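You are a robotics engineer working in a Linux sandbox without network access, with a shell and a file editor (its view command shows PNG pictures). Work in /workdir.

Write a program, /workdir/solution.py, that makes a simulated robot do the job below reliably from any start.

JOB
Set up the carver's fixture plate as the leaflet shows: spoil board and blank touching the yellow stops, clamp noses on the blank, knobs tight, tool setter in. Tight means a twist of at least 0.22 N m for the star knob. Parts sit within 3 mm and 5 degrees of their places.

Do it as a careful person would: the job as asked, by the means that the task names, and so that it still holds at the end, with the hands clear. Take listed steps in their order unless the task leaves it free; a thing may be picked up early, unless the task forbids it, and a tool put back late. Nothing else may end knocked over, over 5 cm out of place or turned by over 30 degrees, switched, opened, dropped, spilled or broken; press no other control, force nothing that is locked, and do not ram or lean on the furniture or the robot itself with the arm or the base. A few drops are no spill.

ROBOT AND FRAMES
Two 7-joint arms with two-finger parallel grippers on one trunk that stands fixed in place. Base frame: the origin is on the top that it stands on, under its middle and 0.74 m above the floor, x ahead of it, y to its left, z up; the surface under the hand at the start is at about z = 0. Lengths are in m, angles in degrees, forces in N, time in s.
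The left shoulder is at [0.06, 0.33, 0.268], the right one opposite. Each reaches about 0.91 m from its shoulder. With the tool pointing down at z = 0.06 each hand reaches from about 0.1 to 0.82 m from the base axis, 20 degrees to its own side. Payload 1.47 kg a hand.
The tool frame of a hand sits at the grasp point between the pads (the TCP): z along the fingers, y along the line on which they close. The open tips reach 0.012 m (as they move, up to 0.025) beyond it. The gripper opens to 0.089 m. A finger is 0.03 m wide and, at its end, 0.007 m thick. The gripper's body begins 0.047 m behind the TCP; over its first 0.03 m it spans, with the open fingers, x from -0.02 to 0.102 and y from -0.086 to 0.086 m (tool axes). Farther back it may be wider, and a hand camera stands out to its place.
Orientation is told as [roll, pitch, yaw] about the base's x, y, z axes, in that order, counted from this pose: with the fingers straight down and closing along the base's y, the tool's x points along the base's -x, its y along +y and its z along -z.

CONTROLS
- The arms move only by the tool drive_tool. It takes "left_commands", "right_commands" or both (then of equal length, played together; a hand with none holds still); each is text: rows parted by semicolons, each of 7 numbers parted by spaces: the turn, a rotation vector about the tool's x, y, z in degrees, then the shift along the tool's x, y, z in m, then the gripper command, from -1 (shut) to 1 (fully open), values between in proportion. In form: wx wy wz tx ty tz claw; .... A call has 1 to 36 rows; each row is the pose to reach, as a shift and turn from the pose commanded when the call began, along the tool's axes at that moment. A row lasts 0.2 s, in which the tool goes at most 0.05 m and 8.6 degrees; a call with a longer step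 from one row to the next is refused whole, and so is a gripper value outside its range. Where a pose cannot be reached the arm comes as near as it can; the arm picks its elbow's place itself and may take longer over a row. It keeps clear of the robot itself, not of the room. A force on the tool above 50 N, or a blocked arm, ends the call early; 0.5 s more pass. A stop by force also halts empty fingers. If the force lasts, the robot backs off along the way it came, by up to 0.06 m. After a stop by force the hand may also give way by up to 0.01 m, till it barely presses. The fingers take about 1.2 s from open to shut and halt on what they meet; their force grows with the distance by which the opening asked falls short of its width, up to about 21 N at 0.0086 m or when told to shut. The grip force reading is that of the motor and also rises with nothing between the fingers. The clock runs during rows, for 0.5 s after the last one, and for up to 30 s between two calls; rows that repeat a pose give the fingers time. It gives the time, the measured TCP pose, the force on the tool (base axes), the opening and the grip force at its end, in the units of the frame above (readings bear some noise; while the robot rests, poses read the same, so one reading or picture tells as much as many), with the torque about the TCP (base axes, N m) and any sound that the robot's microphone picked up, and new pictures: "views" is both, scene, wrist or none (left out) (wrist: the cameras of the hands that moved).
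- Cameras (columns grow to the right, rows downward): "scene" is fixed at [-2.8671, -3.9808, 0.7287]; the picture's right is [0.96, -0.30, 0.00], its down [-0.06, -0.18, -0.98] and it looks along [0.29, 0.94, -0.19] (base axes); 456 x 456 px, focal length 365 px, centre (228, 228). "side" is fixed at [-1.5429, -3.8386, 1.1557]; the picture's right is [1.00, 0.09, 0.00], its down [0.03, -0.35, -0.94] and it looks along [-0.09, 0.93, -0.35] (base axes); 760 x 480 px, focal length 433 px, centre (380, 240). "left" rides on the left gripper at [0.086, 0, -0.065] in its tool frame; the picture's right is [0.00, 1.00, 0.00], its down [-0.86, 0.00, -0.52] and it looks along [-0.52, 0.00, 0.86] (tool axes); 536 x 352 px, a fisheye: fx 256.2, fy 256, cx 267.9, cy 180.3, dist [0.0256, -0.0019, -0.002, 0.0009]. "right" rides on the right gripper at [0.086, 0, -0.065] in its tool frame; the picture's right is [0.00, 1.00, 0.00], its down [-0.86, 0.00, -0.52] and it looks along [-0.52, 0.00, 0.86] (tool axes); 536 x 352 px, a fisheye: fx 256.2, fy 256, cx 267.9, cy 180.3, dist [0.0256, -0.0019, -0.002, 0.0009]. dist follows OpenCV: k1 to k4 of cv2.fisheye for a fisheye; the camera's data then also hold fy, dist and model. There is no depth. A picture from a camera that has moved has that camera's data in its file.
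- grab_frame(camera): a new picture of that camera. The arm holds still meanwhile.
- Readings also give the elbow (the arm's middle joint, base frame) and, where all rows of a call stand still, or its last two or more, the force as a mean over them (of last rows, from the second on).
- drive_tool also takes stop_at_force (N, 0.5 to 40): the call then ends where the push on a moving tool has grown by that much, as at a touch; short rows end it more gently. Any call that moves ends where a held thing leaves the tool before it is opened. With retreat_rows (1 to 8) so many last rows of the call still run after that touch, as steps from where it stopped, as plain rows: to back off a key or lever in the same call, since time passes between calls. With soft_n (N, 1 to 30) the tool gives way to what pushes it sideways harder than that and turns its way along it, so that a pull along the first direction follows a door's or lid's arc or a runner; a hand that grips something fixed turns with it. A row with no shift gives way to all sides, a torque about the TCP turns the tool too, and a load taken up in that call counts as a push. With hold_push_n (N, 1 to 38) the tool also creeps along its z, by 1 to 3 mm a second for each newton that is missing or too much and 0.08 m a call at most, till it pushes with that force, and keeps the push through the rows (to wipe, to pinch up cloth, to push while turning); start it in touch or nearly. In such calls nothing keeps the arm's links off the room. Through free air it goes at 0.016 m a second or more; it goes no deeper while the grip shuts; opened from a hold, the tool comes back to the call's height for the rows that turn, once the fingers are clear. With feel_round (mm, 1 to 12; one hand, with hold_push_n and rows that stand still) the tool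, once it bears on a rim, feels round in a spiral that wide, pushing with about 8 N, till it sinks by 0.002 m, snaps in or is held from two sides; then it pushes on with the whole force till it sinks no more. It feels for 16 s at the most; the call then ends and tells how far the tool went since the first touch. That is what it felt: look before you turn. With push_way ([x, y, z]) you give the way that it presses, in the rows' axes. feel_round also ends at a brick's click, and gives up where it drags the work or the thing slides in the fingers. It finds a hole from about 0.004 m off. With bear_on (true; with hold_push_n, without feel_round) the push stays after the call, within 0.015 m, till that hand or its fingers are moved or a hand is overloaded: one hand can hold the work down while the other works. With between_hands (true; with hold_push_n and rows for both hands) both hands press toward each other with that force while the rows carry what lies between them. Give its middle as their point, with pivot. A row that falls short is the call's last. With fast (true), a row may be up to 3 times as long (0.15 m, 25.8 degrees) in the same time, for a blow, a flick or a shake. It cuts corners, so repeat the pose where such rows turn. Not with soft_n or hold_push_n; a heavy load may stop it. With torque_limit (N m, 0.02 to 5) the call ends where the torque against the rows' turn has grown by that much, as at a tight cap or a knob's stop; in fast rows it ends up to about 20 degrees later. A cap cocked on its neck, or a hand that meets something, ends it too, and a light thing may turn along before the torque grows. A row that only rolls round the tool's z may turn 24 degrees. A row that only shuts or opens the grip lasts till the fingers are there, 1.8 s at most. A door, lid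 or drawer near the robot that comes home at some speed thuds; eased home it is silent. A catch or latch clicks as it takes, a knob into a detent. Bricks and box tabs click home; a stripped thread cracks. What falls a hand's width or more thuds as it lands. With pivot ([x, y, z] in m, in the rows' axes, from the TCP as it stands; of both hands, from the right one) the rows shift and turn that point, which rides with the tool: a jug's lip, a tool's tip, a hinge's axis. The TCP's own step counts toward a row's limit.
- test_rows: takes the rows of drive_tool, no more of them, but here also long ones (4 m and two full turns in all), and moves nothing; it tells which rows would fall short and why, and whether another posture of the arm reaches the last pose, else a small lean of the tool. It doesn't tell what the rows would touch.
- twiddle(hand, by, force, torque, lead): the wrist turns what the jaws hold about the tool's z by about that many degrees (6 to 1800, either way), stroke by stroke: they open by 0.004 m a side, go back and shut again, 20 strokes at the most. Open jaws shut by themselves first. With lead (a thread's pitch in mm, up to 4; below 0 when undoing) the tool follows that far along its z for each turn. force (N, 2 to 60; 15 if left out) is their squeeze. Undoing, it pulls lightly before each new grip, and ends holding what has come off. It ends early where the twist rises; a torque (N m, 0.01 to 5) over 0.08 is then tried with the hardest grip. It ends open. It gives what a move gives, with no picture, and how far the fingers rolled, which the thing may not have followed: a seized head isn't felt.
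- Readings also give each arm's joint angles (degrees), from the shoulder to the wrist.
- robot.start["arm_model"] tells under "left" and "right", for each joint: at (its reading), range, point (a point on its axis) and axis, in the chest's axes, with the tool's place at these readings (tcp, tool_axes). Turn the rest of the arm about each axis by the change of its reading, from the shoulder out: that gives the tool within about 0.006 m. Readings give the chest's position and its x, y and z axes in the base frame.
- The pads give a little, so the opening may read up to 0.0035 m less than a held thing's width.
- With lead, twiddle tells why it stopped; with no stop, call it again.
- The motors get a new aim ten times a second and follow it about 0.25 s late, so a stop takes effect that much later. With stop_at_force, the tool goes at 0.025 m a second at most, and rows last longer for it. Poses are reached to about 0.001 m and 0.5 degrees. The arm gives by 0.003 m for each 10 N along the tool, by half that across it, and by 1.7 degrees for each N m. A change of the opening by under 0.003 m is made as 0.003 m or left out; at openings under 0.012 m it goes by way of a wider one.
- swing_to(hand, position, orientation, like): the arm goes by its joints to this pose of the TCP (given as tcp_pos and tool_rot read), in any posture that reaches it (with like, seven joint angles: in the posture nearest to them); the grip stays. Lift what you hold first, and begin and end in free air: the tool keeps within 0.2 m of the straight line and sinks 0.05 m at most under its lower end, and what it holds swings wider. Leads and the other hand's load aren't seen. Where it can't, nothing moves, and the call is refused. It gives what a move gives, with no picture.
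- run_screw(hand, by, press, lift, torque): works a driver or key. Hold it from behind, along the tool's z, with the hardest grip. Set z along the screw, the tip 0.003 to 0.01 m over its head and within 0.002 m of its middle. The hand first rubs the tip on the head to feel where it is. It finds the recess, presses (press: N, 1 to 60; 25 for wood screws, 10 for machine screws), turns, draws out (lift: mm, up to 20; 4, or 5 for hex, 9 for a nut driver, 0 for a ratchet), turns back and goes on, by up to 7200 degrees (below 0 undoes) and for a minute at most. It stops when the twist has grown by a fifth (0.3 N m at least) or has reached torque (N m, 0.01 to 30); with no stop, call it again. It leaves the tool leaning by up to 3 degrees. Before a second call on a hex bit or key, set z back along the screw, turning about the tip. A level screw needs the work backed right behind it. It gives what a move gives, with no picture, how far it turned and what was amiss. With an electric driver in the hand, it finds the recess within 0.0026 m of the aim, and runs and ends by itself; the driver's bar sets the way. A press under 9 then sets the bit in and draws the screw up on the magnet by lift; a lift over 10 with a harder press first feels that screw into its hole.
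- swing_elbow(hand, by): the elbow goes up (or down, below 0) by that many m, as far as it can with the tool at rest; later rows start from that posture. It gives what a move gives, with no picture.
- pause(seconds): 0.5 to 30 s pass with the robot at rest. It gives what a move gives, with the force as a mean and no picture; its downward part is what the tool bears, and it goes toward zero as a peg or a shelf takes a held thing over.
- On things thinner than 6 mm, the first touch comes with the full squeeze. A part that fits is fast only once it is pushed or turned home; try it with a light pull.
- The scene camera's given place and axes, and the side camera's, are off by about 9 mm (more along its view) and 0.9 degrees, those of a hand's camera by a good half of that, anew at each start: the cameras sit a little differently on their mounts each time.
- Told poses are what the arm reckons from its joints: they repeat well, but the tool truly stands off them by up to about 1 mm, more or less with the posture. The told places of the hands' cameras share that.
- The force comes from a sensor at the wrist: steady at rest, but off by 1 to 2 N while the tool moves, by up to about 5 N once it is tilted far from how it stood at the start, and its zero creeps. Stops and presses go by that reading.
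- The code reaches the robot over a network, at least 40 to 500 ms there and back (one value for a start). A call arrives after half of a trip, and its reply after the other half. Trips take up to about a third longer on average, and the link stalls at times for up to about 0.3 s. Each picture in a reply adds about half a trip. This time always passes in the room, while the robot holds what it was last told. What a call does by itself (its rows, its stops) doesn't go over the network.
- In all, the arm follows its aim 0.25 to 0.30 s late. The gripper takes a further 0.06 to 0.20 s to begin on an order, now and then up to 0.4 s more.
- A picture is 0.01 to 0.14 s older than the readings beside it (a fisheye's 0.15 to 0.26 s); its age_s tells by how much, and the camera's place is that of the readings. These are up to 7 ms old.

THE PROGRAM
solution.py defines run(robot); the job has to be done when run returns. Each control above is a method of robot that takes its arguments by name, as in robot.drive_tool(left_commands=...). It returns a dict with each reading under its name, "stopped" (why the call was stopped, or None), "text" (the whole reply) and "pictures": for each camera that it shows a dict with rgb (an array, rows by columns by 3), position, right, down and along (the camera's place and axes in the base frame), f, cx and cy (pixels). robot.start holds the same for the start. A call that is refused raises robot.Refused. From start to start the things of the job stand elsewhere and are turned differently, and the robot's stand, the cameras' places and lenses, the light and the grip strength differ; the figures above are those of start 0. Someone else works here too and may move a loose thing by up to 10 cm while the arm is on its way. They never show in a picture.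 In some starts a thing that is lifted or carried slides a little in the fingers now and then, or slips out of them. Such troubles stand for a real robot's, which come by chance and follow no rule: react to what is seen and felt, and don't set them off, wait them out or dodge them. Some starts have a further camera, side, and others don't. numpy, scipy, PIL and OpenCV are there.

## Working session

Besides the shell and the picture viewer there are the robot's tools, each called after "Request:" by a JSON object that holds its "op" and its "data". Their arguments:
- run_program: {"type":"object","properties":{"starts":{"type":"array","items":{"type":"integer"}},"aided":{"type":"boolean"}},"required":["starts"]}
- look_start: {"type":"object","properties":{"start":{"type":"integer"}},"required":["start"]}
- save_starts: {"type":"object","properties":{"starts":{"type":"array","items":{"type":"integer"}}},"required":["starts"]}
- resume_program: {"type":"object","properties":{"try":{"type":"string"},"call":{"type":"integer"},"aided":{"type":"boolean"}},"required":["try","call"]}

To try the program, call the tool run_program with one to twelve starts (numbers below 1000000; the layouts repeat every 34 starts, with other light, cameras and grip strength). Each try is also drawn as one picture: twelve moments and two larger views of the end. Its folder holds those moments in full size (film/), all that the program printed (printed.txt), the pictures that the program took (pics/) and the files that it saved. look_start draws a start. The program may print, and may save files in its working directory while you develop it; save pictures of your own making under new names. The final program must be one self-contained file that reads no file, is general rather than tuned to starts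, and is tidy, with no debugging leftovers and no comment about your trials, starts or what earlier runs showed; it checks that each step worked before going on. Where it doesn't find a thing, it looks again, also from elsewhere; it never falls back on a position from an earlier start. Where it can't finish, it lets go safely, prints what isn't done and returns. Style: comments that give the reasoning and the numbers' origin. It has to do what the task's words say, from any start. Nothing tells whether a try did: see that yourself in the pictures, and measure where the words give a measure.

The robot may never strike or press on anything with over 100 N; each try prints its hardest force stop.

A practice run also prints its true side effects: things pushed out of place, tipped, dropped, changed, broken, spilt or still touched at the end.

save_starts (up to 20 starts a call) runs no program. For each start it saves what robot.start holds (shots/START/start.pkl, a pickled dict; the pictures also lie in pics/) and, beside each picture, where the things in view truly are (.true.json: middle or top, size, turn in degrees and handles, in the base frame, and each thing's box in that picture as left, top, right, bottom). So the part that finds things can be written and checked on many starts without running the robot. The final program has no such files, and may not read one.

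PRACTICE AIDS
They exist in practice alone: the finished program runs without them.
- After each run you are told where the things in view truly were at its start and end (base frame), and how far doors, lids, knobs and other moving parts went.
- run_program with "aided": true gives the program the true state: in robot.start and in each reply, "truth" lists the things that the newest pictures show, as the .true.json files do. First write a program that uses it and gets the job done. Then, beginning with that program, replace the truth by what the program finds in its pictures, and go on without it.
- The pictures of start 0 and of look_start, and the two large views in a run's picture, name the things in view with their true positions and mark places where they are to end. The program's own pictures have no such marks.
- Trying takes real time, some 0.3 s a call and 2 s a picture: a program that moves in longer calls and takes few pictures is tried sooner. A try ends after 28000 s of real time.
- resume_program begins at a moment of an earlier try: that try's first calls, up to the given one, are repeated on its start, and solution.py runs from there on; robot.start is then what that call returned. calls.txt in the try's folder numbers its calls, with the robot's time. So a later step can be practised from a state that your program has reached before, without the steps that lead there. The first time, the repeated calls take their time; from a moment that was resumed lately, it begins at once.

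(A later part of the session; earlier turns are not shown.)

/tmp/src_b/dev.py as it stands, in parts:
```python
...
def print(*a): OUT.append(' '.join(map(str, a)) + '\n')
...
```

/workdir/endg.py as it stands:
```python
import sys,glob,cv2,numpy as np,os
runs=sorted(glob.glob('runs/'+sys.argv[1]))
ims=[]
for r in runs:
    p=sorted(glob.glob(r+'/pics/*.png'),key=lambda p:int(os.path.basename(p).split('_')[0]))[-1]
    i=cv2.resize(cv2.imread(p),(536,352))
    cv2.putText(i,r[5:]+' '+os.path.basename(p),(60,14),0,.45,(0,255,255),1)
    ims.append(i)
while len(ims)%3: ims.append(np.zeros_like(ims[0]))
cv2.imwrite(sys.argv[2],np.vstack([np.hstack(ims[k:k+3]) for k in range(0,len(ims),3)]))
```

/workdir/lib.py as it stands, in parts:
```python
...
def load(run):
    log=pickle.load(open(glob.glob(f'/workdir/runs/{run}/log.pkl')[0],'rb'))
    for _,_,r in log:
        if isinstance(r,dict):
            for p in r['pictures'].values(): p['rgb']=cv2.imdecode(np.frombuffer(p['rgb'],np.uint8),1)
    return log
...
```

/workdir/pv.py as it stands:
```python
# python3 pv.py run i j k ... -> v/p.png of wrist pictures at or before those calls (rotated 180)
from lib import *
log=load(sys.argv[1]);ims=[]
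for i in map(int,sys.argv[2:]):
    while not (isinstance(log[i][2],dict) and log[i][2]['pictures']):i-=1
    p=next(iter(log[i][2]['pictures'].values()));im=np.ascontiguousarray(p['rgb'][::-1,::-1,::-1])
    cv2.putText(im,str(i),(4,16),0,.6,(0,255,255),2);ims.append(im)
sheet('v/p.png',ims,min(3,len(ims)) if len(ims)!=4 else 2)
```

```bash
cd /workdir; export OMP_NUM_THREADS=1; python3 endg.py '041_*' v/e.png; for s in 400 401 405 406 403; do echo == $s; grep -v "check\|twiddle\|plate" runs/041_start$s/dev.txt | grep -B4 -A3 -E "^[a-z].*: " | cut -c1-190; done; grep -h "setter" runs/041_*/dev.txt | cut -c1-130
```

```text
== 400
[137] push [0. 1. 0.] -0.427 9.11 False
[145] push [1. 0. 0.] -0.088 9.58 False
[148]    stops [-0.068 -0.085 -0.246] [-0.18 -1.68 -0.92]
[148] against -0.0682 -0.182
blank: the fingers met something beside it.
[168] grip blank left tilt 0 open 0.0562 at [0.223 0.54  0.009] fit [-0.006  0.11   0.261] 0.0716 0.82 0.9969744 q [-63, -17, 18, 174, 14, 22, 26]
[172] in hand [-0.78 -0.08  0.6 ] 0.1813 0.0805 0.0562 
[175] board [ 0.273 -0.099  0.193]
== 401
[86] grip yellow stop right tilt 0 open 0.0156 at [0.342 0.162 0.008] fit [-0.88 -0.09  0.17] 0.2151 0.8 0.96868736 q [59, 34, 2, 105, -2, 41, -24]
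[91] in hand [-0.651  0.005  0.59 ] 0.0892 0.1719 0.17 
[115] grip yellow stop right tilt 60 open 0.0156 at [ 0.56  -0.382  0.008] fit [-0.46  -0.221  0.016] 0.2421 0.84 0.8930639 q [-72, 69, 56, 96, 0, 67, -117]
[120] in hand [0.84 0.13 0.48] 6.83 0.3666 0.1986 SLID
yellow stop: there is no room to set it down as it is held.
[122] in hand [-0.55  -0.006  0.549] 0.5957 0.2441 0.2123 
[137] grip yellow stop right tilt 0 open 0.016 at [ 0.422 -0.503  0.018] fit [0.264 0.043 0.09 ] 0.1422 0.82 0.61483544 q [-31, 7, 6, 143, -2, 29, -12]
[141] in hand [-1.13  0.09  0.81] -1.59 0.1168 0.0926 
== 405
[336] grip strap clamp left tilt 0 open 0.0241 at [ 0.428 -0.181  0.005] fit [0.439 0.142 0.   ] 0.0165 0.89 0.9472934 q [49, 45, 7, 85, -7, 50, -77]
[336]    way up 0.0165 0.1654 [ 0. -0.  1.] 
[340] in hand [ 1.15 -0.02 -1.05] 0.76 0.0138 0.0118 
[343] insert [0. 0. 0.] [0.386 0.064 0.388] [0.  0.2 1. ]
strap clamp: the fingers did not close on it.
[370] grip strap clamp left tilt 0 open 0.0241 at [0.127 0.041 0.005] fit [1.22 0.18 0.04] 0.206 0.89 0.94049746 q [68, -5, 8, 164, 2, 21, 63]
[370]    way up 0.206 0.1297 [-0. -0.  1.] 
[374] in hand [-0.38  0.11  1.15] 0.2883 0.0239 0.0186 
== 406
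[320] insert [0. 0. 0.] [0.653 0.526 0.394] [-0.2  0.2  0.5]
[335] grip strap clamp left tilt 0 open 0.024 at [ 0.225 -0.288  0.005] fit [-0.8  -0.01 -0.01] 0.0199 0.86 0.9499182 q [81, 43, -8, 89, 8, 48, 146]
[335]    way up 0.0199 0.0692 [-0. -0.  1.] 
[339] in hand [-0.08  0.07  1.54] 3.46 0.3451 0.0279 SLID
strap clamp: there is no room to set it down as it is held.
[341] in hand [-0.551 -0.018  0.468] -0.2741 0.0323 0.0254 
[356] grip strap clamp left tilt 0 open 0.024 at [0.28  0.578 0.005] fit [0.237 0.002 0.08 ] 0.0205 0.89 0.9536812 q [-76, 1, 26, 156, -1, 23, 41]
[356]    way up 0.0205 0.1654 [-0. -0.  1.] 
== 403
[52] surveyed; missing {}
[63] grip yellow stop left tilt 0 open 0.016 at [0.559 0.237 0.018] fit [0.87 0.02 0.05] 0.1687 0.82 0.6189226 q [15, 23, -5, 120, 3, 37, 11]
[65] !!! heard thud
yellow stop: it did not come up with the hand.
[77] grip yellow stop left tilt 0 open 0.0157 at [ 0.451 -0.018  0.018] fit [0.279 0.113 0.08 ] 0.2518 0.8 0.6670176 q [47, 26, -5, 116, 4, 39, 41]
[80] !!! heard thud
yellow stop: the left arm was stopped on its way: stopped (left hand): the held thing left the tool; the commanded pose is now the measured one.
[98] grip yellow stop right tilt 30 open 0.0157 at [ 0.358 -0.007  0.026] fit [-0.72  0.1   0.22] 0.3037 0.85 0.72108215 q [36, 29, 2, 109, 18, 67, 26]
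[103] in hand [0.04 0.05 3.05] 2.44 0.4978 0.0147 SLID
[105] in hand [-0.292  0.048  0.292] 0.0614 0.0451 0.0408 
--
[168] in hand [ 2.88  0.03 -4.63] 5.88 0.3203 0.1777 SLID
[170] in hand [ 2.67  0.02 -3.58] 2.93 0.2301 0.1883 
[185] grip yellow stop left tilt 30 open 0.0157 at [0.595 0.278 0.008] fit [-2.13  0.08  0.01] 0.3593 0.85 0.83430356 q [25, 24, -19, 128, -66, 11, -78]
[190] REFUSED swing_to it found no way there; nothing moved
yellow stop: swing_to was refused: it found no way there; nothing moved.
[191] REFUSED swing_to it found no way there; nothing moved
[193] in hand [ 3.35 -0.06 -0.83] 3.16 0.055 0.0219 
[210] grip yellow stop left tilt 0 open 0.016 at [ 0.139 -0.101  0.018] fit [-1.15  0.06  0.02] 0.1428 0.82 0.92996466 q [59, 14, 20, 135, -9, 32, -88]
[442] grip tool setter left tilt 0 open 0.0316 at [ 0.344 -0.095  0.016] fit [-0.127  0.024  0.072] 0.2028 0.87 0.84851015 q [54, 
[452]    check tool setter misfit 0.00 off 0.4 turned 0.0
[446] grip tool setter right tilt 0 open 0.0315 at [ 0.373 -0.341  0.016] fit [-0.152 -0.033 -0.053] 0.2244 0.88 0.84858656 q [-9,
[456]    check tool setter misfit 0.01 off 0.5 turned 0.0
[415] grip tool setter right tilt 30 open 0.0316 at [ 0.083 -0.444  0.016] fit [ 0.118 -0.025  0.026] 0.315 0.94 0.9215986 q [-72,
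[427]    check tool setter misfit 0.01 off 0.6 turned 0.0
[528] grip tool setter left tilt 0 open 0.0311 at [ 0.198 -0.311  0.016] fit [-0.223  0.001  0.015] 0.1622 0.87 0.87622064 q [62, 
[538]    check tool setter misfit 0.01 off 0.8 turned 0.0
[430] grip tool setter right tilt 0 open 0.032 at [0.161 0.01  0.016] fit [ 0.569  0.122 -0.011] 0.1933 0.89 0.80439293 q [58, 2, 
[440]    check tool setter misfit 0.00 off 0.8 turned 0.0
[459] grip tool setter left tilt 0 open 0.032 at [ 0.315 -0.026  0.016] fit [-0.369  0.19   0.122] 0.2227 0.89 0.87458223 q [61, 1
[469]    check tool setter misfit 0.00 off 1.1 turned 0.0
[484] grip tool setter left tilt 0 open 0.032 at [ 0.253 -0.092  0.016] fit [-0.326 -0.028  0.019] 0.2082 0.89 0.8433896 q [67, 17
[494]    check tool setter misfit 0.00 off 1.1 turned 0.0
[402] grip tool setter left tilt 0 open 0.0317 at [ 0.356 -0.135  0.016] fit [-0.09   0.343 -0.163] 0.1617 0.88 0.87973094 q [57, 
[412]    check tool setter misfit 0.00 off 0.7 turned 0.0
```

View /workdir/v/e.png

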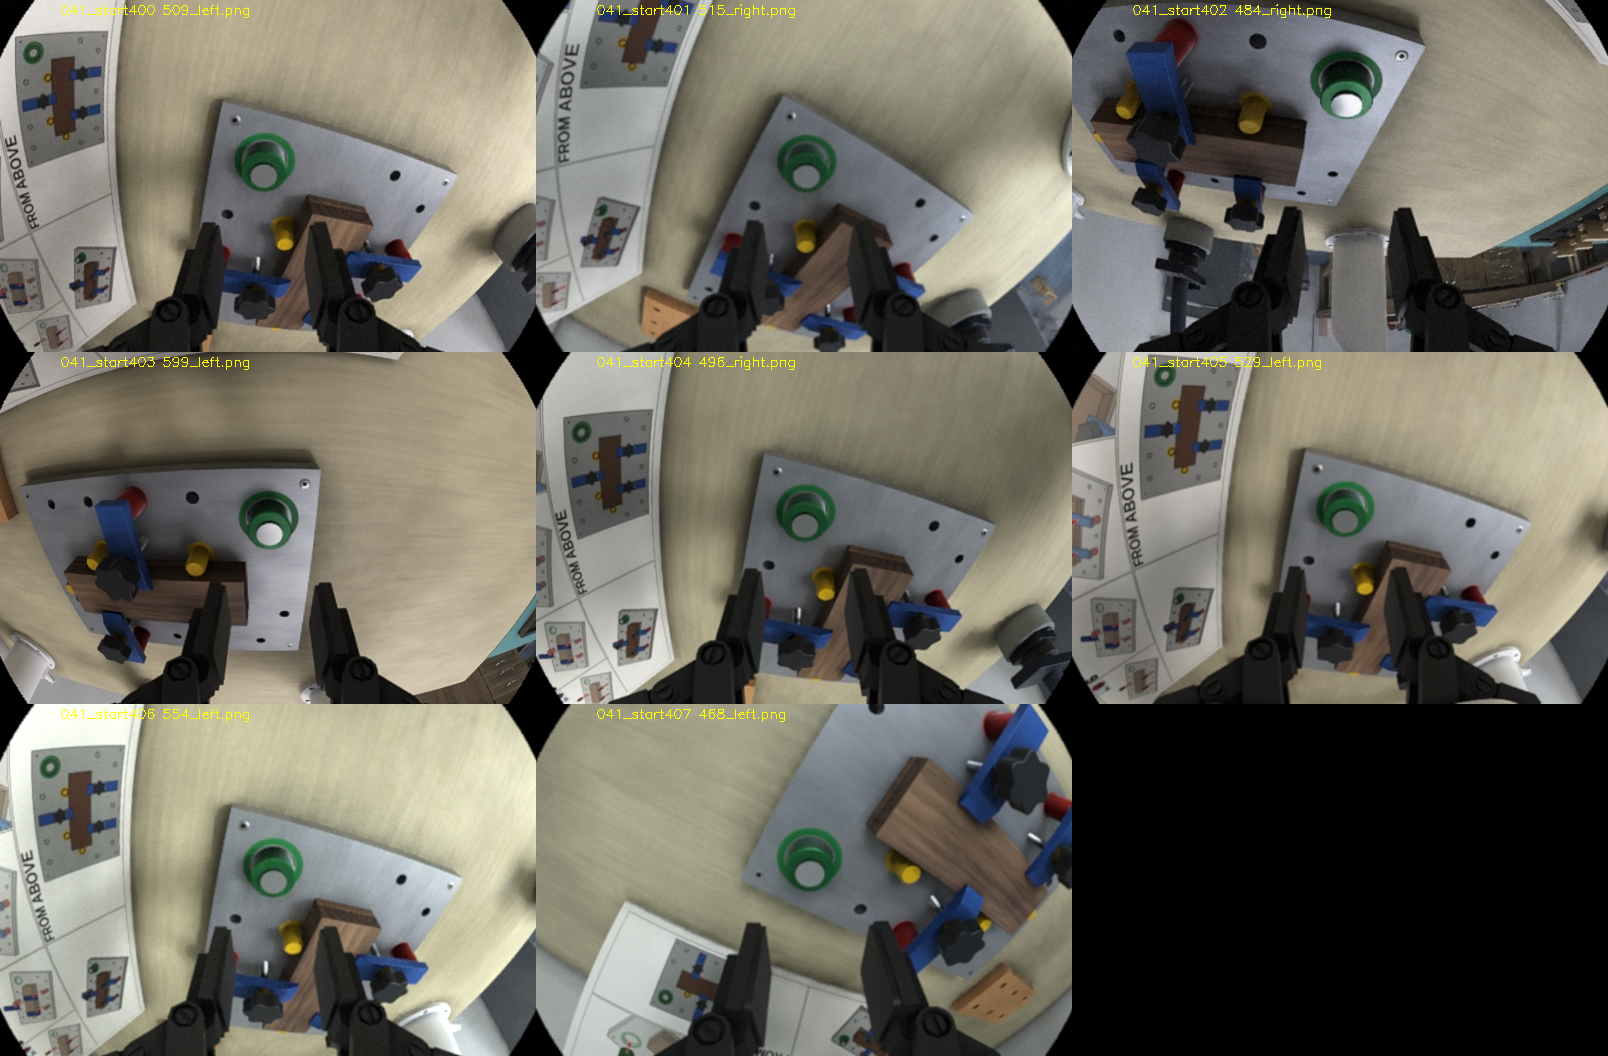

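Request:
{"op": "run_program", "data": {"starts": [408,409,410,411,412,413,414,415]}}

```text
start 408: the program ran to its end; ended at 1413 s after 500 calls; force stops 0; side effects: none; picture: runs/042_start408/film.png
truly, at the start (base frame, m): yellow stop middle [0.533, 0.228, 0.008], turned -79.0 degrees; red heel post middle [0.614, 0.264, 0.021], turned 148.0 degrees; blue strap clamp middle [0.474, -0.451, 0.005], turned -41.0 degrees; yellow stop middle [0.325, 0.307, 0.018], turned 171.0 degrees; red heel post middle [0.186, -0.003, 0.011], turned 91.0 degrees; blue strap clamp middle [0.34, -0.363, 0.005], turned 128.0 degrees; yellow stop middle [0.629, 0.112, 0.018], turned 94.0 degrees; red heel post middle [0.445, 0.329, 0.021], turned 36.0 degrees; blue strap clamp middle [0.16, -0.243, 0.005], turned 8.0 degrees; spoil board middle [0.095, 0.149, 0.005], turned 168.0 degrees; thick carving blank middle [0.346, 0.154, 0.009], turned -84.0 degrees; green tool setter middle [0.168, -0.48, 0.016], turned 41.0 degrees; star knob middle [0.363, -0.462, 0.012], turned 110.0 degrees; star knob middle [0.417, -0.549, 0.012], turned 112.0 degrees; star knob middle [0.175, -0.375, 0.012], turned -22.0 degrees; leaflet middle [0.581, -0.148, 0.133], turned -91.0 degrees
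truly, at the end (base frame, m): yellow stop middle [0.37, -0.151, 0.023], turned -88.0 degrees; red heel post middle [0.421, -0.102, 0.026], turned 40.0 degrees; blue strap clamp middle [0.273, -0.149, 0.051], turned -90.0 degrees; yellow stop middle [0.37, -0.052, 0.023], turned 67.0 degrees; red heel post middle [0.245, -0.15, 0.026], turned -70.0 degrees; blue strap clamp middle [0.273, -0.054, 0.051], turned -90.0 degrees; yellow stop middle [0.333, -0.003, 0.023], turned -43.0 degrees; red heel post middle [0.245, -0.054, 0.026], turned -97.0 degrees; blue strap clamp middle [0.392, -0.102, 0.051], turned 90.0 degrees; spoil board middle [0.334, -0.101, 0.023], turned -90.0 degrees; thick carving blank middle [0.334, -0.101, 0.037], turned -90.0 degrees; green tool setter middle [0.402, -0.209, 0.026], turned 160.0 degrees; star knob middle [0.283, -0.054, 0.067], turned -32.0 degrees; star knob middle [0.383, -0.102, 0.067], turned -41.0 degrees; star knob middle [0.283, -0.15, 0.067], turned 115.0 degrees
yellow stop: the fingers did not close on it.
The fixture is set up.
calls 501 cpu 52

start 409: the program ran to its end; ended at 1395 s after 454 calls; force stops 0; side effects: none; picture: runs/042_start409/film.png
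truly, at the start (base frame, m): yellow stop middle [0.196, 0.234, 0.008], turned 89.0 degrees; red heel post middle [0.52, 0.29, 0.021], turned -87.0 degrees; blue strap clamp middle [0.346, -0.371, 0.005], turned -26.0 degrees; yellow stop middle [0.456, 0.158, 0.018], turned -63.0 degrees; red heel post middle [0.081, 0.175, 0.021], turned 96.0 degrees; blue strap clamp middle [0.13, -0.034, 0.005], turned -20.0 degrees; yellow stop middle [0.495, 0.15, 0.018], turned -52.0 degrees; red heel post middle [0.472, 0.003, 0.021], turned -142.0 degrees; blue strap clamp middle [0.448, -0.235, 0.005], turned 148.0 degrees; spoil board middle [0.27, 0.275, 0.005], turned -90.0 degrees; thick carving blank middle [0.355, 0.272, 0.009], turned -92.0 degrees; green tool setter middle [0.517, -0.429, 0.016], turned 91.0 degrees; star knob middle [0.474, -0.079, 0.012], turned 124.0 degrees; star knob middle [0.36, -0.25, 0.012], turned 33.0 degrees; star knob middle [0.161, -0.295, 0.012], turned 38.0 degrees; leaflet middle [0.626, -0.028, 0.133], turned -88.0 degrees
truly, at the end (base frame, m): yellow stop middle [0.37, -0.052, 0.023], turned -164.0 degrees; red heel post middle [0.421, -0.002, 0.026], turned -102.0 degrees; blue strap clamp middle [0.274, 0.047, 0.051], turned -90.0 degrees; yellow stop middle [0.333, 0.097, 0.023], turned -100.0 degrees; red heel post middle [0.245, 0.047, 0.026], turned 146.0 degrees; blue strap clamp middle [0.391, -0.001, 0.051], turned 90.0 degrees; yellow stop middle [0.37, 0.048, 0.023], turned -5.0 degrees; red heel post middle [0.245, -0.05, 0.026], turned 154.0 degrees; blue strap clamp middle [0.275, -0.049, 0.051], turned -90.0 degrees; spoil board middle [0.334, -0.001, 0.023], turned -90.0 degrees; thick carving blank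 middle [0.334, -0.001, 0.037], turned -90.0 degrees; green tool setter middle [0.403, -0.11, 0.026], turned 105.0 degrees; star knob middle [0.283, 0.046, 0.067], turned -154.0 degrees; star knob middle [0.383, -0.002, 0.067], turned 123.0 degrees; star knob middle [0.283, -0.05, 0.067], turned 76.0 degrees
blank: it did not come up with the hand.
The fixture is set up.
calls 455 cpu 45

start 410: the program ran to its end; ended at 1403 s after 455 calls; force stops 0; side effects: none; picture: runs/042_start410/film.png
truly, at the start (base frame, m): yellow stop middle [0.306, 0.445, 0.018], turned -7.0 degrees; red heel post middle [0.428, 0.669, 0.021], turned 43.0 degrees; blue strap clamp middle [0.397, -0.202, 0.005], turned -23.0 degrees; yellow stop middle [0.451, 0.188, 0.018], turned 10.0 degrees; red heel post middle [0.186, 0.298, 0.021], turned 8.0 degrees; blue strap clamp middle [0.433, -0.036, 0.005], turned -11.0 degrees; yellow stop middle [0.295, 0.356, 0.008], turned 57.0 degrees; red heel post middle [0.465, 0.104, 0.021], turned 45.0 degrees; blue strap clamp middle [0.226, -0.16, 0.005], turned -116.0 degrees; spoil board middle [0.155, 0.507, 0.005], turned -144.0 degrees; thick carving blank middle [0.359, 0.464, 0.009], turned -91.0 degrees; green tool setter middle [0.076, 0.072, 0.016], turned -144.0 degrees; star knob middle [0.229, 0.021, 0.012], turned -157.0 degrees; star knob middle [0.16, 0.179, 0.012], turned 73.0 degrees; star knob middle [0.379, -0.286, 0.012], turned -156.0 degrees; leaflet middle [0.624, 0.092, 0.133], turned -88.0 degrees
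truly, at the end (base frame, m): red heel post middle [0.421, 0.198, 0.026], turned -92.0 degrees; blue strap clamp middle [0.274, 0.15, 0.051], turned -90.0 degrees; yellow stop middle [0.37, 0.249, 0.023], turned -2.0 degrees; red heel post middle [0.244, 0.246, 0.026], turned 10.0 degrees; blue strap clamp middle [0.275, 0.246, 0.051], turned -90.0 degrees; yellow stop middle [0.37, 0.148, 0.023], turned -79.0 degrees; red heel post middle [0.245, 0.15, 0.026], turned 11.0 degrees; blue strap clamp middle [0.392, 0.199, 0.051], turned 89.0 degrees; spoil board middle [0.334, 0.198, 0.023], turned -90.0 degrees; thick carving blank middle [0.334, 0.198, 0.037], turned -90.0 degrees; green tool setter middle [0.404, 0.09, 0.026], turned -169.0 degrees; star knob middle [0.383, 0.198, 0.067], turned -42.0 degrees; star knob middle [0.283, 0.15, 0.067], turned -138.0 degrees; star knob middle [0.283, 0.246, 0.067], turned -15.0 degrees
blank: it had to be slid into the open.
The fixture is set up.
calls 456 cpu 52

start 411: the program ran to its end; ended at 1027 s after 438 calls; force stops 0; side effects: none; picture: runs/042_start411/film.png
truly, at the start (base frame, m): yellow stop middle [0.068, 0.175, 0.018], turned -4.0 degrees; red heel post middle [0.523, 0.397, 0.021], turned -47.0 degrees; blue strap clamp middle [0.469, -0.391, 0.005], turned 156.0 degrees; yellow stop middle [0.411, 0.471, 0.018], turned 143.0 degrees; red heel post middle [0.257, 0.355, 0.021], turned 49.0 degrees; blue strap clamp middle [0.37, -0.266, 0.005], turned 118.0 degrees; yellow stop middle [0.201, 0.242, 0.018], turned 28.0 degrees; red heel post middle [0.513, 0.129, 0.021], turned 4.0 degrees; spoil board middle [0.258, 0.257, 0.005], turned -89.0 degrees; thick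 carving blank middle [0.341, 0.313, 0.009], turned -90.0 degrees; green tool setter middle [0.29, -0.227, 0.016], turned -86.0 degrees; star knob middle [0.334, -0.392, 0.012], turned -2.0 degrees; star knob middle [0.453, -0.258, 0.012], turned 88.0 degrees; star knob middle [0.223, -0.252, 0.012], turned -95.0 degrees; leaflet middle [0.615, -0.142, 0.133], turned -89.0 degrees; drilled post block middle [0.453, 0.273, 0.01], turned -90.0 degrees
truly, at the end (base frame, m): yellow stop middle [0.37, -0.052, 0.023], turned 8.0 degrees; red heel post middle [0.245, 0.046, 0.026], turned 115.0 degrees; blue strap clamp middle [0.273, 0.046, 0.051], turned -90.0 degrees; yellow stop middle [0.333, 0.097, 0.023], turned 158.0 degrees; blue strap clamp middle [0.392, -0.002, 0.051], turned 90.0 degrees; yellow stop middle [0.37, 0.048, 0.023], turned 17.0 degrees; red heel post middle [0.245, -0.05, 0.026], turned -73.0 degrees; blue strap clamp middle [0.067, -0.028, 0.005], turned -60.0 degrees; spoil board middle [0.334, -0.001, 0.023], turned -90.0 degrees; thick carving blank middle [0.334, -0.002, 0.037], turned -90.0 degrees; green tool setter middle [0.29, -0.227, 0.016], turned -86.0 degrees; star knob middle [0.334, -0.392, 0.012], turned -2.0 degrees; star knob middle [0.453, -0.258, 0.012], turned 88.0 degrees; star knob middle [0.223, -0.252, 0.012], turned -95.0 degrees
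[220] REFUSED swing_to it found no way there; nothing moved
strap clamp: the fingers did not close on it.
strap clamp: it had to be slid into the open.
strap clamp: it had to be slid into the open.
strap clamp: no hand can get at it.
strap clamp: it had to be slid into the open.
strap clamp: no hand can get at it.
strap clamp: no hand can get at it.
strap clamp: no hand can get at it.
strap clamp: no hand can get at it.
strap clamp: no hand can get at it.
strap clamp: no hand can get at it.
strap clamp: no hand can get at it.
strap clamp: no hand can get at it.
strap clamp: no hand can get at it.
strap clamp: no hand can get at it.
strap clamp: no hand can get at it.
strap clamp: no hand can get at it.
strap clamp: no hand can get at it.
strap clamp: no hand can get at it.
strap clamp: no hand can get at it.
strap clamp: no hand can get at it.
Giving up: the strap clamp could not be put in its place.
Not done: strap clamp, star knob, star knob, star knob, tool setter.
calls 439 cpu 221

start 412: the program ran to its end; ended at 1264 s after 426 calls; force stops 0; side effects: none; picture: runs/042_start412/film.png
truly, at the start (base frame, m): yellow stop middle [0.548, 0.063, 0.018], turned -154.0 degrees; red heel post middle [0.655, 0.131, 0.021], turned 87.0 degrees; blue strap clamp middle [0.437, -0.309, 0.005], turned 57.0 degrees; yellow stop middle [0.478, -0.004, 0.018], turned -26.0 degrees; red heel post middle [0.472, -0.059, 0.021], turned -170.0 degrees; blue strap clamp middle [0.374, -0.426, 0.005], turned -168.0 degrees; yellow stop middle [0.587, 0.096, 0.018], turned -123.0 degrees; red heel post middle [0.248, 0.139, 0.021], turned -121.0 degrees; blue strap clamp middle [0.31, -0.301, 0.005], turned 118.0 degrees; spoil board middle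 [0.116, 0.136, 0.005], turned -128.0 degrees; thick carving blank middle [0.347, 0.173, 0.009], turned -85.0 degrees; green tool setter middle [0.21, -0.448, 0.016], turned 65.0 degrees; star knob middle [0.171, -0.033, 0.012], turned 109.0 degrees; star knob middle [0.422, -0.522, 0.012], turned 63.0 degrees; star knob middle [0.188, -0.247, 0.012], turned -52.0 degrees; leaflet middle [0.624, -0.184, 0.133], turned -91.0 degrees
truly, at the end (base frame, m): yellow stop middle [0.333, -0.003, 0.023], turned 167.0 degrees; red heel post middle [0.421, -0.102, 0.026], turned 34.0 degrees; blue strap clamp middle [0.274, -0.053, 0.051], turned -89.0 degrees; yellow stop middle [0.37, -0.052, 0.023], turned 8.0 degrees; red heel post middle [0.245, -0.15, 0.026], turned 159.0 degrees; blue strap clamp middle [0.274, -0.149, 0.051], turned -89.0 degrees; yellow stop middle [0.37, -0.152, 0.023], turned -169.0 degrees; red heel post middle [0.245, -0.054, 0.026], turned -112.0 degrees; blue strap clamp middle [0.393, -0.102, 0.051], turned 90.0 degrees; spoil board middle [0.334, -0.101, 0.023], turned 90.0 degrees; thick carving blank middle [0.334, -0.101, 0.037], turned -90.0 degrees; green tool setter middle [0.403, -0.209, 0.026], turned 137.0 degrees; star knob middle [0.383, -0.102, 0.067], turned -43.0 degrees; star knob middle [0.283, -0.054, 0.067], turned -106.0 degrees; star knob middle [0.283, -0.15, 0.067], turned 102.0 degrees
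The fixture is set up.
calls 427 cpu 40

start 413: the program ran to its end; ended at 1310 s after 435 calls; force stops 0; side effects: none; picture: runs/042_start413/film.png
truly, at the start (base frame, m): yellow stop middle [0.625, 0.459, 0.018], turned 171.0 degrees; red heel post middle [0.274, 0.592, 0.021], turned 77.0 degrees; blue strap clamp middle [0.365, 0.004, 0.005], turned 139.0 degrees; yellow stop middle [0.286, 0.388, 0.018], turned -77.0 degrees; red heel post middle [0.502, 0.616, 0.021], turned -141.0 degrees; blue strap clamp middle [0.489, -0.104, 0.005], turned -52.0 degrees; yellow stop middle [0.292, 0.487, 0.018], turned -137.0 degrees; red heel post middle [0.489, 0.323, 0.021], turned -8.0 degrees; blue strap clamp middle [0.301, -0.11, 0.005], turned 40.0 degrees; spoil board middle [0.171, 0.531, 0.005], turned 109.0 degrees; thick carving blank middle [0.351, 0.451, 0.009], turned -88.0 degrees; green tool setter middle [0.485, 0.01, 0.016], turned 172.0 degrees; star knob middle [0.131, 0.06, 0.012], turned -3.0 degrees; star knob middle [0.341, -0.182, 0.012], turned -5.0 degrees; star knob middle [0.201, -0.22, 0.012], turned 7.0 degrees; leaflet middle [0.629, 0.207, 0.133], turned -89.0 degrees
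truly, at the end (base frame, m): yellow stop middle [0.37, 0.249, 0.023], turned 101.0 degrees; red heel post middle [0.421, 0.198, 0.026], turned -70.0 degrees; blue strap clamp middle [0.274, 0.15, 0.051], turned -90.0 degrees; yellow stop middle [0.37, 0.149, 0.023], turned -146.0 degrees; red heel post middle [0.245, 0.246, 0.026], turned -41.0 degrees; blue strap clamp middle [0.274, 0.247, 0.051], turned -90.0 degrees; red heel post middle [0.245, 0.15, 0.026], turned 132.0 degrees; blue strap clamp middle [0.393, 0.199, 0.051], turned 90.0 degrees; spoil board middle [0.334, 0.199, 0.023], turned 90.0 degrees; thick carving blank middle [0.334, 0.199, 0.037], turned -90.0 degrees; green tool setter middle [0.404, 0.09, 0.026], turned 163.0 degrees; star knob middle [0.383, 0.198, 0.067], turned -179.0 degrees; star knob middle [0.283, 0.246, 0.067], turned 105.0 degrees; star knob middle [0.283, 0.15, 0.067], turned -168.0 degrees
red heel post: the fingers did not close on it.
[235] REFUSED swing_to it found no way there; nothing moved
The fixture is set up.
calls 436 cpu 36

start 414: the program ran to its end; ended at 1230 s after 395 calls; force stops 0; side effects: none; picture: runs/042_start414/film.png
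truly, at the start (base frame, m): yellow stop middle [0.174, 0.247, 0.018], turned 16.0 degrees; red heel post middle [0.476, 0.3, 0.021], turned 48.0 degrees; blue strap clamp middle [0.525, -0.173, 0.005], turned -96.0 degrees; yellow stop middle [0.532, 0.575, 0.018], turned -29.0 degrees; red heel post middle [0.61, 0.441, 0.021], turned -145.0 degrees; blue strap clamp middle [0.145, -0.034, 0.005], turned -143.0 degrees; yellow stop middle [0.225, 0.542, 0.018], turned 14.0 degrees; red heel post middle [0.265, 0.588, 0.021], turned -178.0 degrees; blue strap clamp middle [0.152, 0.055, 0.005], turned 105.0 degrees; spoil board middle [0.134, 0.511, 0.005], turned 99.0 degrees; thick carving blank middle [0.346, 0.487, 0.009], turned -90.0 degrees; green tool setter middle [0.31, -0.169, 0.016], turned -71.0 degrees; star knob middle [0.29, -0.107, 0.012], turned -9.0 degrees; star knob middle [0.277, -0.234, 0.012], turned 109.0 degrees; star knob middle [0.478, -0.241, 0.012], turned 169.0 degrees; leaflet middle [0.615, 0.147, 0.133], turned -93.0 degrees
truly, at the end (base frame, m): yellow stop middle [0.37, 0.148, 0.023], turned -2.0 degrees; red heel post middle [0.245, 0.246, 0.026], turned -165.0 degrees; blue strap clamp middle [0.274, 0.15, 0.051], turned -90.0 degrees; red heel post middle [0.245, 0.15, 0.026], turned 146.0 degrees; blue strap clamp middle [0.274, 0.246, 0.051], turned -90.0 degrees; yellow stop middle [0.37, 0.249, 0.023], turned -79.0 degrees; red heel post middle [0.421, 0.198, 0.026], turned 18.0 degrees; blue strap clamp middle [0.393, 0.198, 0.051], turned 90.0 degrees; spoil board middle [0.334, 0.199, 0.023], turned -90.0 degrees; thick carving blank middle [0.334, 0.198, 0.037], turned 90.0 degrees; green tool setter middle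 [0.403, 0.09, 0.026], turned -62.0 degrees; star knob middle [0.283, 0.15, 0.067], turned 130.0 degrees; star knob middle [0.283, 0.246, 0.067], turned -140.0 degrees; star knob middle [0.383, 0.198, 0.067], turned -140.0 degrees
spoil board: the fingers met something beside it.
The fixture is set up.
calls 396 cpu 35

start 415: the program ran to its end; ended at 1318 s after 397 calls; force stops 0; side effects: none; picture: runs/042_start415/film.png
truly, at the start (base frame, m): yellow stop middle [0.18, 0.275, 0.018], turned -3.0 degrees; red heel post middle [0.521, 0.375, 0.021], turned -147.0 degrees; blue strap clamp middle [0.327, -0.397, 0.005], turned 128.0 degrees; yellow stop middle [0.329, 0.43, 0.018], turned -92.0 degrees; red heel post middle [0.549, 0.253, 0.021], turned -101.0 degrees; blue strap clamp middle [0.157, -0.256, 0.005], turned 76.0 degrees; yellow stop middle [0.489, 0.119, 0.018], turned 89.0 degrees; red heel post middle [0.473, -0.031, 0.021], turned 60.0 degrees; blue strap clamp middle [0.187, -0.466, 0.005], turned -71.0 degrees; spoil board middle [0.146, 0.168, 0.005], turned 18.0 degrees; thick carving blank middle [0.358, 0.285, 0.009], turned -90.0 degrees; green tool setter middle [0.165, -0.178, 0.016], turned 31.0 degrees; star knob middle [0.454, -0.177, 0.012], turned 1.0 degrees; star knob middle [0.436, -0.273, 0.012], turned 151.0 degrees; star knob middle [0.28, -0.249, 0.012], turned -96.0 degrees; leaflet middle [0.613, -0.046, 0.133], turned -91.0 degrees
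truly, at the end (base frame, m): yellow stop middle [0.37, 0.048, 0.023], turned -34.0 degrees; red heel post middle [0.421, -0.002, 0.026], turned 147.0 degrees; blue strap clamp middle [0.274, 0.046, 0.051], turned -89.0 degrees; yellow stop middle [0.333, 0.097, 0.023], turned -137.0 degrees; red heel post middle [0.245, 0.046, 0.026], turned -127.0 degrees; blue strap clamp middle [0.392, -0.002, 0.051], turned 90.0 degrees; yellow stop middle [0.37, -0.052, 0.023], turned 79.0 degrees; red heel post middle [0.245, -0.05, 0.026], turned -32.0 degrees; blue strap clamp middle [0.275, -0.049, 0.051], turned -90.0 degrees; spoil board middle [0.334, -0.002, 0.023], turned 90.0 degrees; thick carving blank middle [0.334, -0.002, 0.037], turned -90.0 degrees; green tool setter middle [0.402, -0.11, 0.026], turned -16.0 degrees; star knob middle [0.283, 0.046, 0.067], turned 149.0 degrees; star knob middle [0.283, -0.05, 0.067], turned -50.0 degrees; star knob middle [0.383, -0.002, 0.067], turned -15.0 degrees
The fixture is set up.
calls 398 cpu 35
```

```bash
cd /workdir; export OMP_NUM_THREADS=1; grep -v "check\|twiddle\|plate" runs/042_start411/dev.txt | tail -36 | head -22 | cut -c1-200; python3 - <<'EOF'
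from lib import *
log=load('042_start411');print([i for i,(n,k,r) in enumerate(log) if i>318 and isinstance(r,dict) and r['pictures']])
d=pickle.load(open('runs/042_start411/bench.pkl','rb'))
for n,T,m in d['parts']:
    if 'clamp' in n:print(n,T[:3,3],np.degrees(np.arctan2(T[1,0],T[0,0])))
EOF
```

```text
[270] grip strap clamp left tilt 0 open 0.024 at [ 0.369 -0.267  0.005] fit [-2.02  0.05  0.27] 0.087 0.92 0.96338636 q [60, 54, 5, 70, -5, 57, 93]
[270]    way up 0.087 0.2543 [-0. -0.  1.] 
[274] in hand [1.07 0.14 1.78] -2.33 0.2622 0.0471 SLID
[276] in hand [ 0.62 -0.02 -1.01] 0.3594 0.0726 0.0727 
[279] insert [0. 0. 0.] [-0.275 -0.327  0.201] [ 0.4  0.5 -0.1]
strap clamp: the fingers did not close on it.
[302] grip strap clamp right tilt 0 open 0.024 at [ 0.469 -0.391  0.006] fit [0.211 0.305 0.114] 0.0244 0.93 0.9558656 q [-12, 12, 4, 141, -2, 27, 108]
[302]    way up 0.0244 0.1849 [0. 0. 1.] 
[306] in hand [ 0.34   0.075 -0.215] 0.71 0.0254 0.0222 
[309] insert [0. 0. 0.] [-0.44  0.42  0.72] [0.9 0.3 0.4]
[313] slide [ 0.027 -0.069  0.005] [ 0.064 -0.001  0.   ] False left [ 0.549  0.691 -0.47 ] [-31.0, -97.0, 78.0, 63.0, 45.0, 136.0, 99.0]
strap clamp: it had to be slid into the open.
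[330] slide [ 0.059 -0.053  0.005] [0.051 0.039 0.   ] False left [-0.67  0.06 -0.74] [53.0, 13.0, 23.0, 125.0, 39.0, 65.0, 115.0]
strap clamp: it had to be slid into the open.
strap clamp: no hand can get at it.
[346] slide [ 0.065 -0.037  0.005] [0.076 0.056 0.   ] False left [-0.59  0.26 -0.77] [69.0, 18.0, 9.0, 115.0, 30.0, 75.0, 129.0]
strap clamp: it had to be slid into the open.
strap clamp: no hand can get at it.
strap clamp: no hand can get at it.
strap clamp: no hand can get at it.
strap clamp: no hand can get at it.
strap clamp: no hand can get at it.
[328, 330, 340, 342, 344, 346, 357, 359, 362, 364, 367, 369, 372, 374, 377, 379, 382, 384, 387, 389, 392, 394, 397, 399, 402, 404, 407, 409, 411, 413, 415, 417, 419, 421, 423, 425, 427, 429, 432, 434, 436]
strap clamp [ 0.3715 -0.2654  0.0001] -152.42034010781174
strap clamp [ 0.0471 -0.1436  0.    ] 16.491184623209662
strap clamp [ 0.4689 -0.3907  0.    ] -113.849938584974
```

```bash
cd /workdir; export OMP_NUM_THREADS=1; python3 pv.py 042_start411 290 313 328 330 340 346 357 359 362
```

```text
(no output)
```

View /workdir/v/p.png

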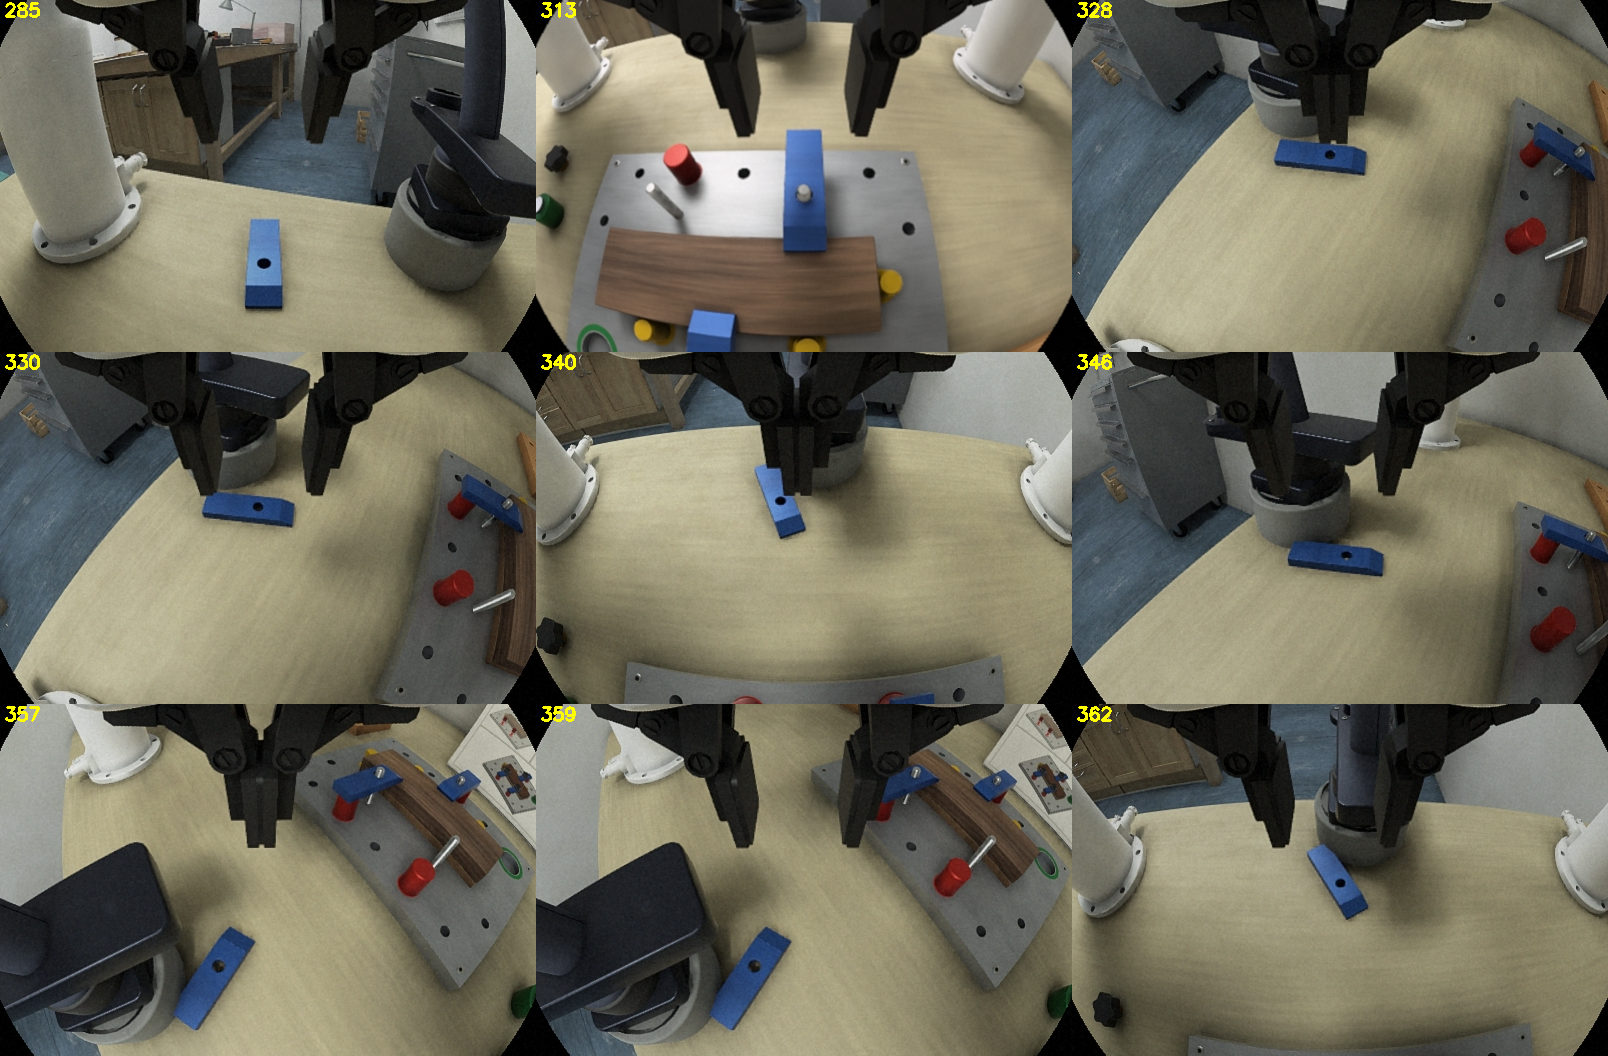

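```bash
cd /workdir; cat t77.py; echo ----; cat dry.py; echo; wc -l /tmp/dry1.txt; grep -v "s $" /tmp/dry1.txt | grep -E "BAD|slid|get at" | cut -c1-230
```

```text
# planner on parts shoved 5-9 cm from their start places (pins topple); only places near tall things are planned
from t63 import *
import copy as _c
CACHE={}
def make(seed):
    rng=np.random.default_rng(seed);s=int(rng.integers(34))
    shape=[STOP,STOP,STOP,POST,POST,POST,CLAMP,CLAMP,CLAMP,KNOB,KNOB,KNOB,SETTER,SPOIL,BLANK][rng.integers(15)]
    if s not in CACHE:CACHE[s]=true_bench(s)
    b=_c.copy(CACHE[s]);b.parts=[_c.copy(p) for p in b.parts]
    for p in b.parts:p.picked=[]
    j=Job.__new__(Job);j.bench=b;b.inspect=lambda p:None;j.slide=fake_slide
    if not b.loose(shape):return None
    p=b.loose(shape)[rng.integers(len(b.loose(shape)))]
    n=[i for i,st in enumerate(STEPS) if st.shape is shape][-1]
    for sh,place in STEPS[:n]:
        c=[q for q in b.loose(sh) if q is not p]
        if c:c[0].place=place;c[0].T=b.plate@place
    R=b.relief(p)
    for _ in range(30):
        a=rng.uniform(0,360);xy=p.middle+apply(turn(Z,a),X*rng.uniform(.05,.09))
        rest=turn(Z,rng.uniform(0,360))@ON_END if shape in PINS else turn(Z,rng.normal(0,15))@pose(p.T[:3,:3])
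        T=shape.resting(rest,xy,0);pts=apply(T,shape.skin)
        if R.height[R.cells(pts)].max()==0 and b.room.gap(pts).min()>0 and ball_gap(pts,b.uprights).min()>0 and pts[:,0].min()>-.03:break
    else:return None
    p.T=T;j.part=p
    return s,b,j,STEPS[n],p
if __name__=='__main__':
  for seed in (range(int(sys.argv[1]),int(sys.argv[2])) if len(sys.argv)==3 else map(int,sys.argv[1:])):
    m=make(seed)
    if m is None:continue
    s,b,j,step,p=m
    tall=min(b.room.gap(p.middle[None])[0],ball_gap(p.middle[None],b.uprights)[0])
    d=f'{seed} s{s} {p.shape.name} l{p.lean:.0f} {p.middle.round(3)} ax{np.degrees(np.arctan2(*p.T[1::-1,2*(p.lean>45)])):.0f} tall {tall:.3f} wall {min(b.room.front-p.middle[0],b.room.left-p.middle[1]):.3f}'
    if tall>.1 and p.shape not in BOARDS:print('far',d);continue
    out=[];t0=time.time()
    ok=solve(b,j,step,out)
    print('ok ' if ok else 'BAD',d,' '.join(out),f'{time.time()-t0:.0f}s',flush=True)
----
# kinematic dry run of the whole job (no vision): python3 dry.py a b [shoves]
import lib
from lib import *
import copy as _c
lib.dev=lambda *a:None
Part.certain=True
def _swing(s,q):s.trail.append(s.q);s.q=q.copy();s.T=s.chain.forward(q[None])[0][0];N['swing']+=1
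def _drive(s,poses,**k):s.q=s.foreseen(poses)[-1];s.T=poses[-1]
def _open(s,o):s.aim=float(np.clip(o,0,FULL_OPENING));s.opening=s.aim
Arm.swing,Arm.drive,Arm.set_opening=_swing,_drive,_open
Arm.can_drive=lambda s,poses:s.clearance(s.foreseen(poses),s.opening,s.load,s.other.q,aloft=False).min()>AIR-SETTLING
Bench.look=lambda s:None
Bench.digest=Bench.inspect=Bench.survey=Bench.get_bearings=lambda s,*a:None
lib.plate_seen_from=lambda v,plate,p:plate
def _pick(s,part,way,grasp):
    s.part,s.grasp=part,grasp;s.descend(way.tool,0);s.arm.aim=0;s.arm.opening=grasp.width
    part.picked.append(part.T);s.hold(grasp.held);s.arm.rise();N['pick']+=1
    if abs(way.posture[2])>PLAIN_TWIST:N['twisted']+=1
    if grasp.width>.06:N['wide']+=1
Handler.pick=_pick;Handler.has_slid=lambda s:False
Handler.lower=lambda s,tool,a,b:(s.arm.move(tool),0)[1]
_let=Handler.let_go
def _let_go(s,*a):
    _let(s,*a);p=s.part;p.T=shift(-p.shape.lowest(p.T)*Z)@p.T
Handler.let_go=_let_go
Job.screw_down=lambda s,tool:s.insert(tool,.007)
Job.check=lambda s,p:None
Arm.feel=lambda s,step:np.array([-5.,-5,0])*bool(norm(step))
Bench.against_stops=lambda s,*a:(0,0)
N=collections.Counter();CACHE={}
def shove(b,rng):
    p=b.movable()[rng.integers(len(b.movable()))];R=b.relief(p);shape=p.shape
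    for _ in range(30):
        xy=p.middle+apply(turn(Z,rng.uniform(0,360)),X*rng.uniform(.05,.09))
        rest=turn(Z,rng.uniform(0,360))@ON_END if shape in PINS else turn(Z,rng.normal(0,15))@pose(p.T[:3,:3])
        T=shape.resting(rest,xy,0);pts=apply(T,shape.skin)
        if R.height[R.cells(pts)].max()==0 and b.room.gap(pts).min()>0 and ball_gap(pts,b.uprights).min()>0 and pts[:,0].min()>-.03:p.T=T;return
def make(seed,shoves):
    rng=np.random.default_rng(seed);s=seed%34
    b=true_bench(s)
    for p in b.movable():p.T=shift(p.middle+[*rng.normal(0,.001,2),0])@turn(Z,rng.normal(0,1))@shift(-p.middle)@p.T
    for _ in range(shoves):shove(b,rng)
    for a in b.arms:a.swing(REST)
    j=Job.__new__(Job);j.bench=b;j.part=j.grasp=None;j.fitted=[None]*len(STEPS)
    return s,b,j
if __name__=='__main__':
  for seed in range(int(sys.argv[1]),int(sys.argv[2])):
    s,b,j=make(seed,int(sys.argv[3]) if len(sys.argv)>3 else 0);N.clear();out=[];t0=time.time()
    lib.print=lambda m:out.append(m+(f'@{j.part.middle[:2].round(2)}' if j.part is not None else ''))
    lib.STEPS[:]=ALL=getattr(lib,'ALL',None) or list(STEPS);lib.ALL=ALL
    for sh in SHAPES:
        for _ in range(b.missing(sh)*(sh is not BLOCK)):
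            n=[i for i,st in enumerate(STEPS) if st.shape is sh and j.fitted[i] is None][-1]
            p=Part.__new__(Part);p.shape=sh;p.held=None;p.place=STEPS[n].place;p.T=b.plate@p.place;p.picked=[];j.fitted[n]=p
    try:j.work();ok='ok '
    except Trouble as e:ok='BAD'
    print(ok,seed,'s%d'%s,dict(N),'%.0fs'%(time.time()-t0),dict(collections.Counter(out)) or '',flush=True)

189 /tmp/dry1.txt
ok  100 s32 {'swing': 60, 'pick': 20} 33s {'red heel post: it had to be slid into the open.@[0.45 0.37]': 1}
ok  119 s17 {'swing': 53, 'pick': 17} 25s {'yellow stop: it had to be slid into the open.@[0.52 0.17]': 1}
BAD 121 s19 {'swing': 5, 'pick': 2} 159s {'yellow stop: no hand can get at it.@[0.67 0.34]': 14}
ok  135 s33 {'swing': 54, 'pick': 18} 24s {'strap clamp: it had to be slid into the open.@[0.09 0.06]': 1}
ok  172 s2 {'swing': 45, 'pick': 18} 24s {'blank: it had to be slid into the open.@[0.35 0.45]': 1}
BAD 181 s11 {'swing': 5, 'pick': 2} 226s {'yellow stop: no hand can get at it.@[0.16 0.31]': 14}
ok  188 s18 {'swing': 62, 'pick': 19} 33s {'yellow stop: it had to be slid into the open.@[ 0.09 -0.07]': 1}
ok  205 s1 {'swing': 58, 'pick': 19} 26s {'strap clamp: it had to be slid into the open.@[ 0.11 -0.01]': 1}
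ok  208 s4 {'swing': 59, 'pick': 21} 39s {'yellow stop: it had to be slid into the open.@[0.47 0.03]': 1}
ok  211 s7 {'swing': 50, 'pick': 15} 13s {'blank: it had to be slid into the open.@[0.33 0.3 ]': 1}
ok  221 s17 {'swing': 55, 'pick': 18} 29s {'red heel post: it had to be slid into the open.@[0.18 0.3 ]': 1}
ok  240 s2 {'swing': 50, 'pick': 18} 26s {'star knob: it had to be slid into the open.@[0.15 0.28]': 1}
ok  242 s4 {'swing': 55, 'pick': 18} 26s {'red heel post: it had to be slid into the open.@[0.69 0.12]': 1}
ok  250 s12 {'swing': 69, 'pick': 21} 28s {'red heel post: the left arm finds no free way.@[0.5  0.49]': 1, 'red heel post: it had to be slid into the open.@[0.33 0.24]': 1}
ok  269 s31 {'swing': 58, 'pick': 18} 26s {'star knob: it had to be slid into the open.@[ 0.08 -0.06]': 1}
ok  274 s2 {'swing': 59, 'pick': 20, 'twisted': 1} 34s {'red heel post: it had to be slid into the open.@[0.17 0.34]': 1}
ok  282 s10 {'swing': 59, 'pick': 20, 'wide': 1} 28s {'spoil board: it had to be slid into the open.@[0.13 0.17]': 1}
```

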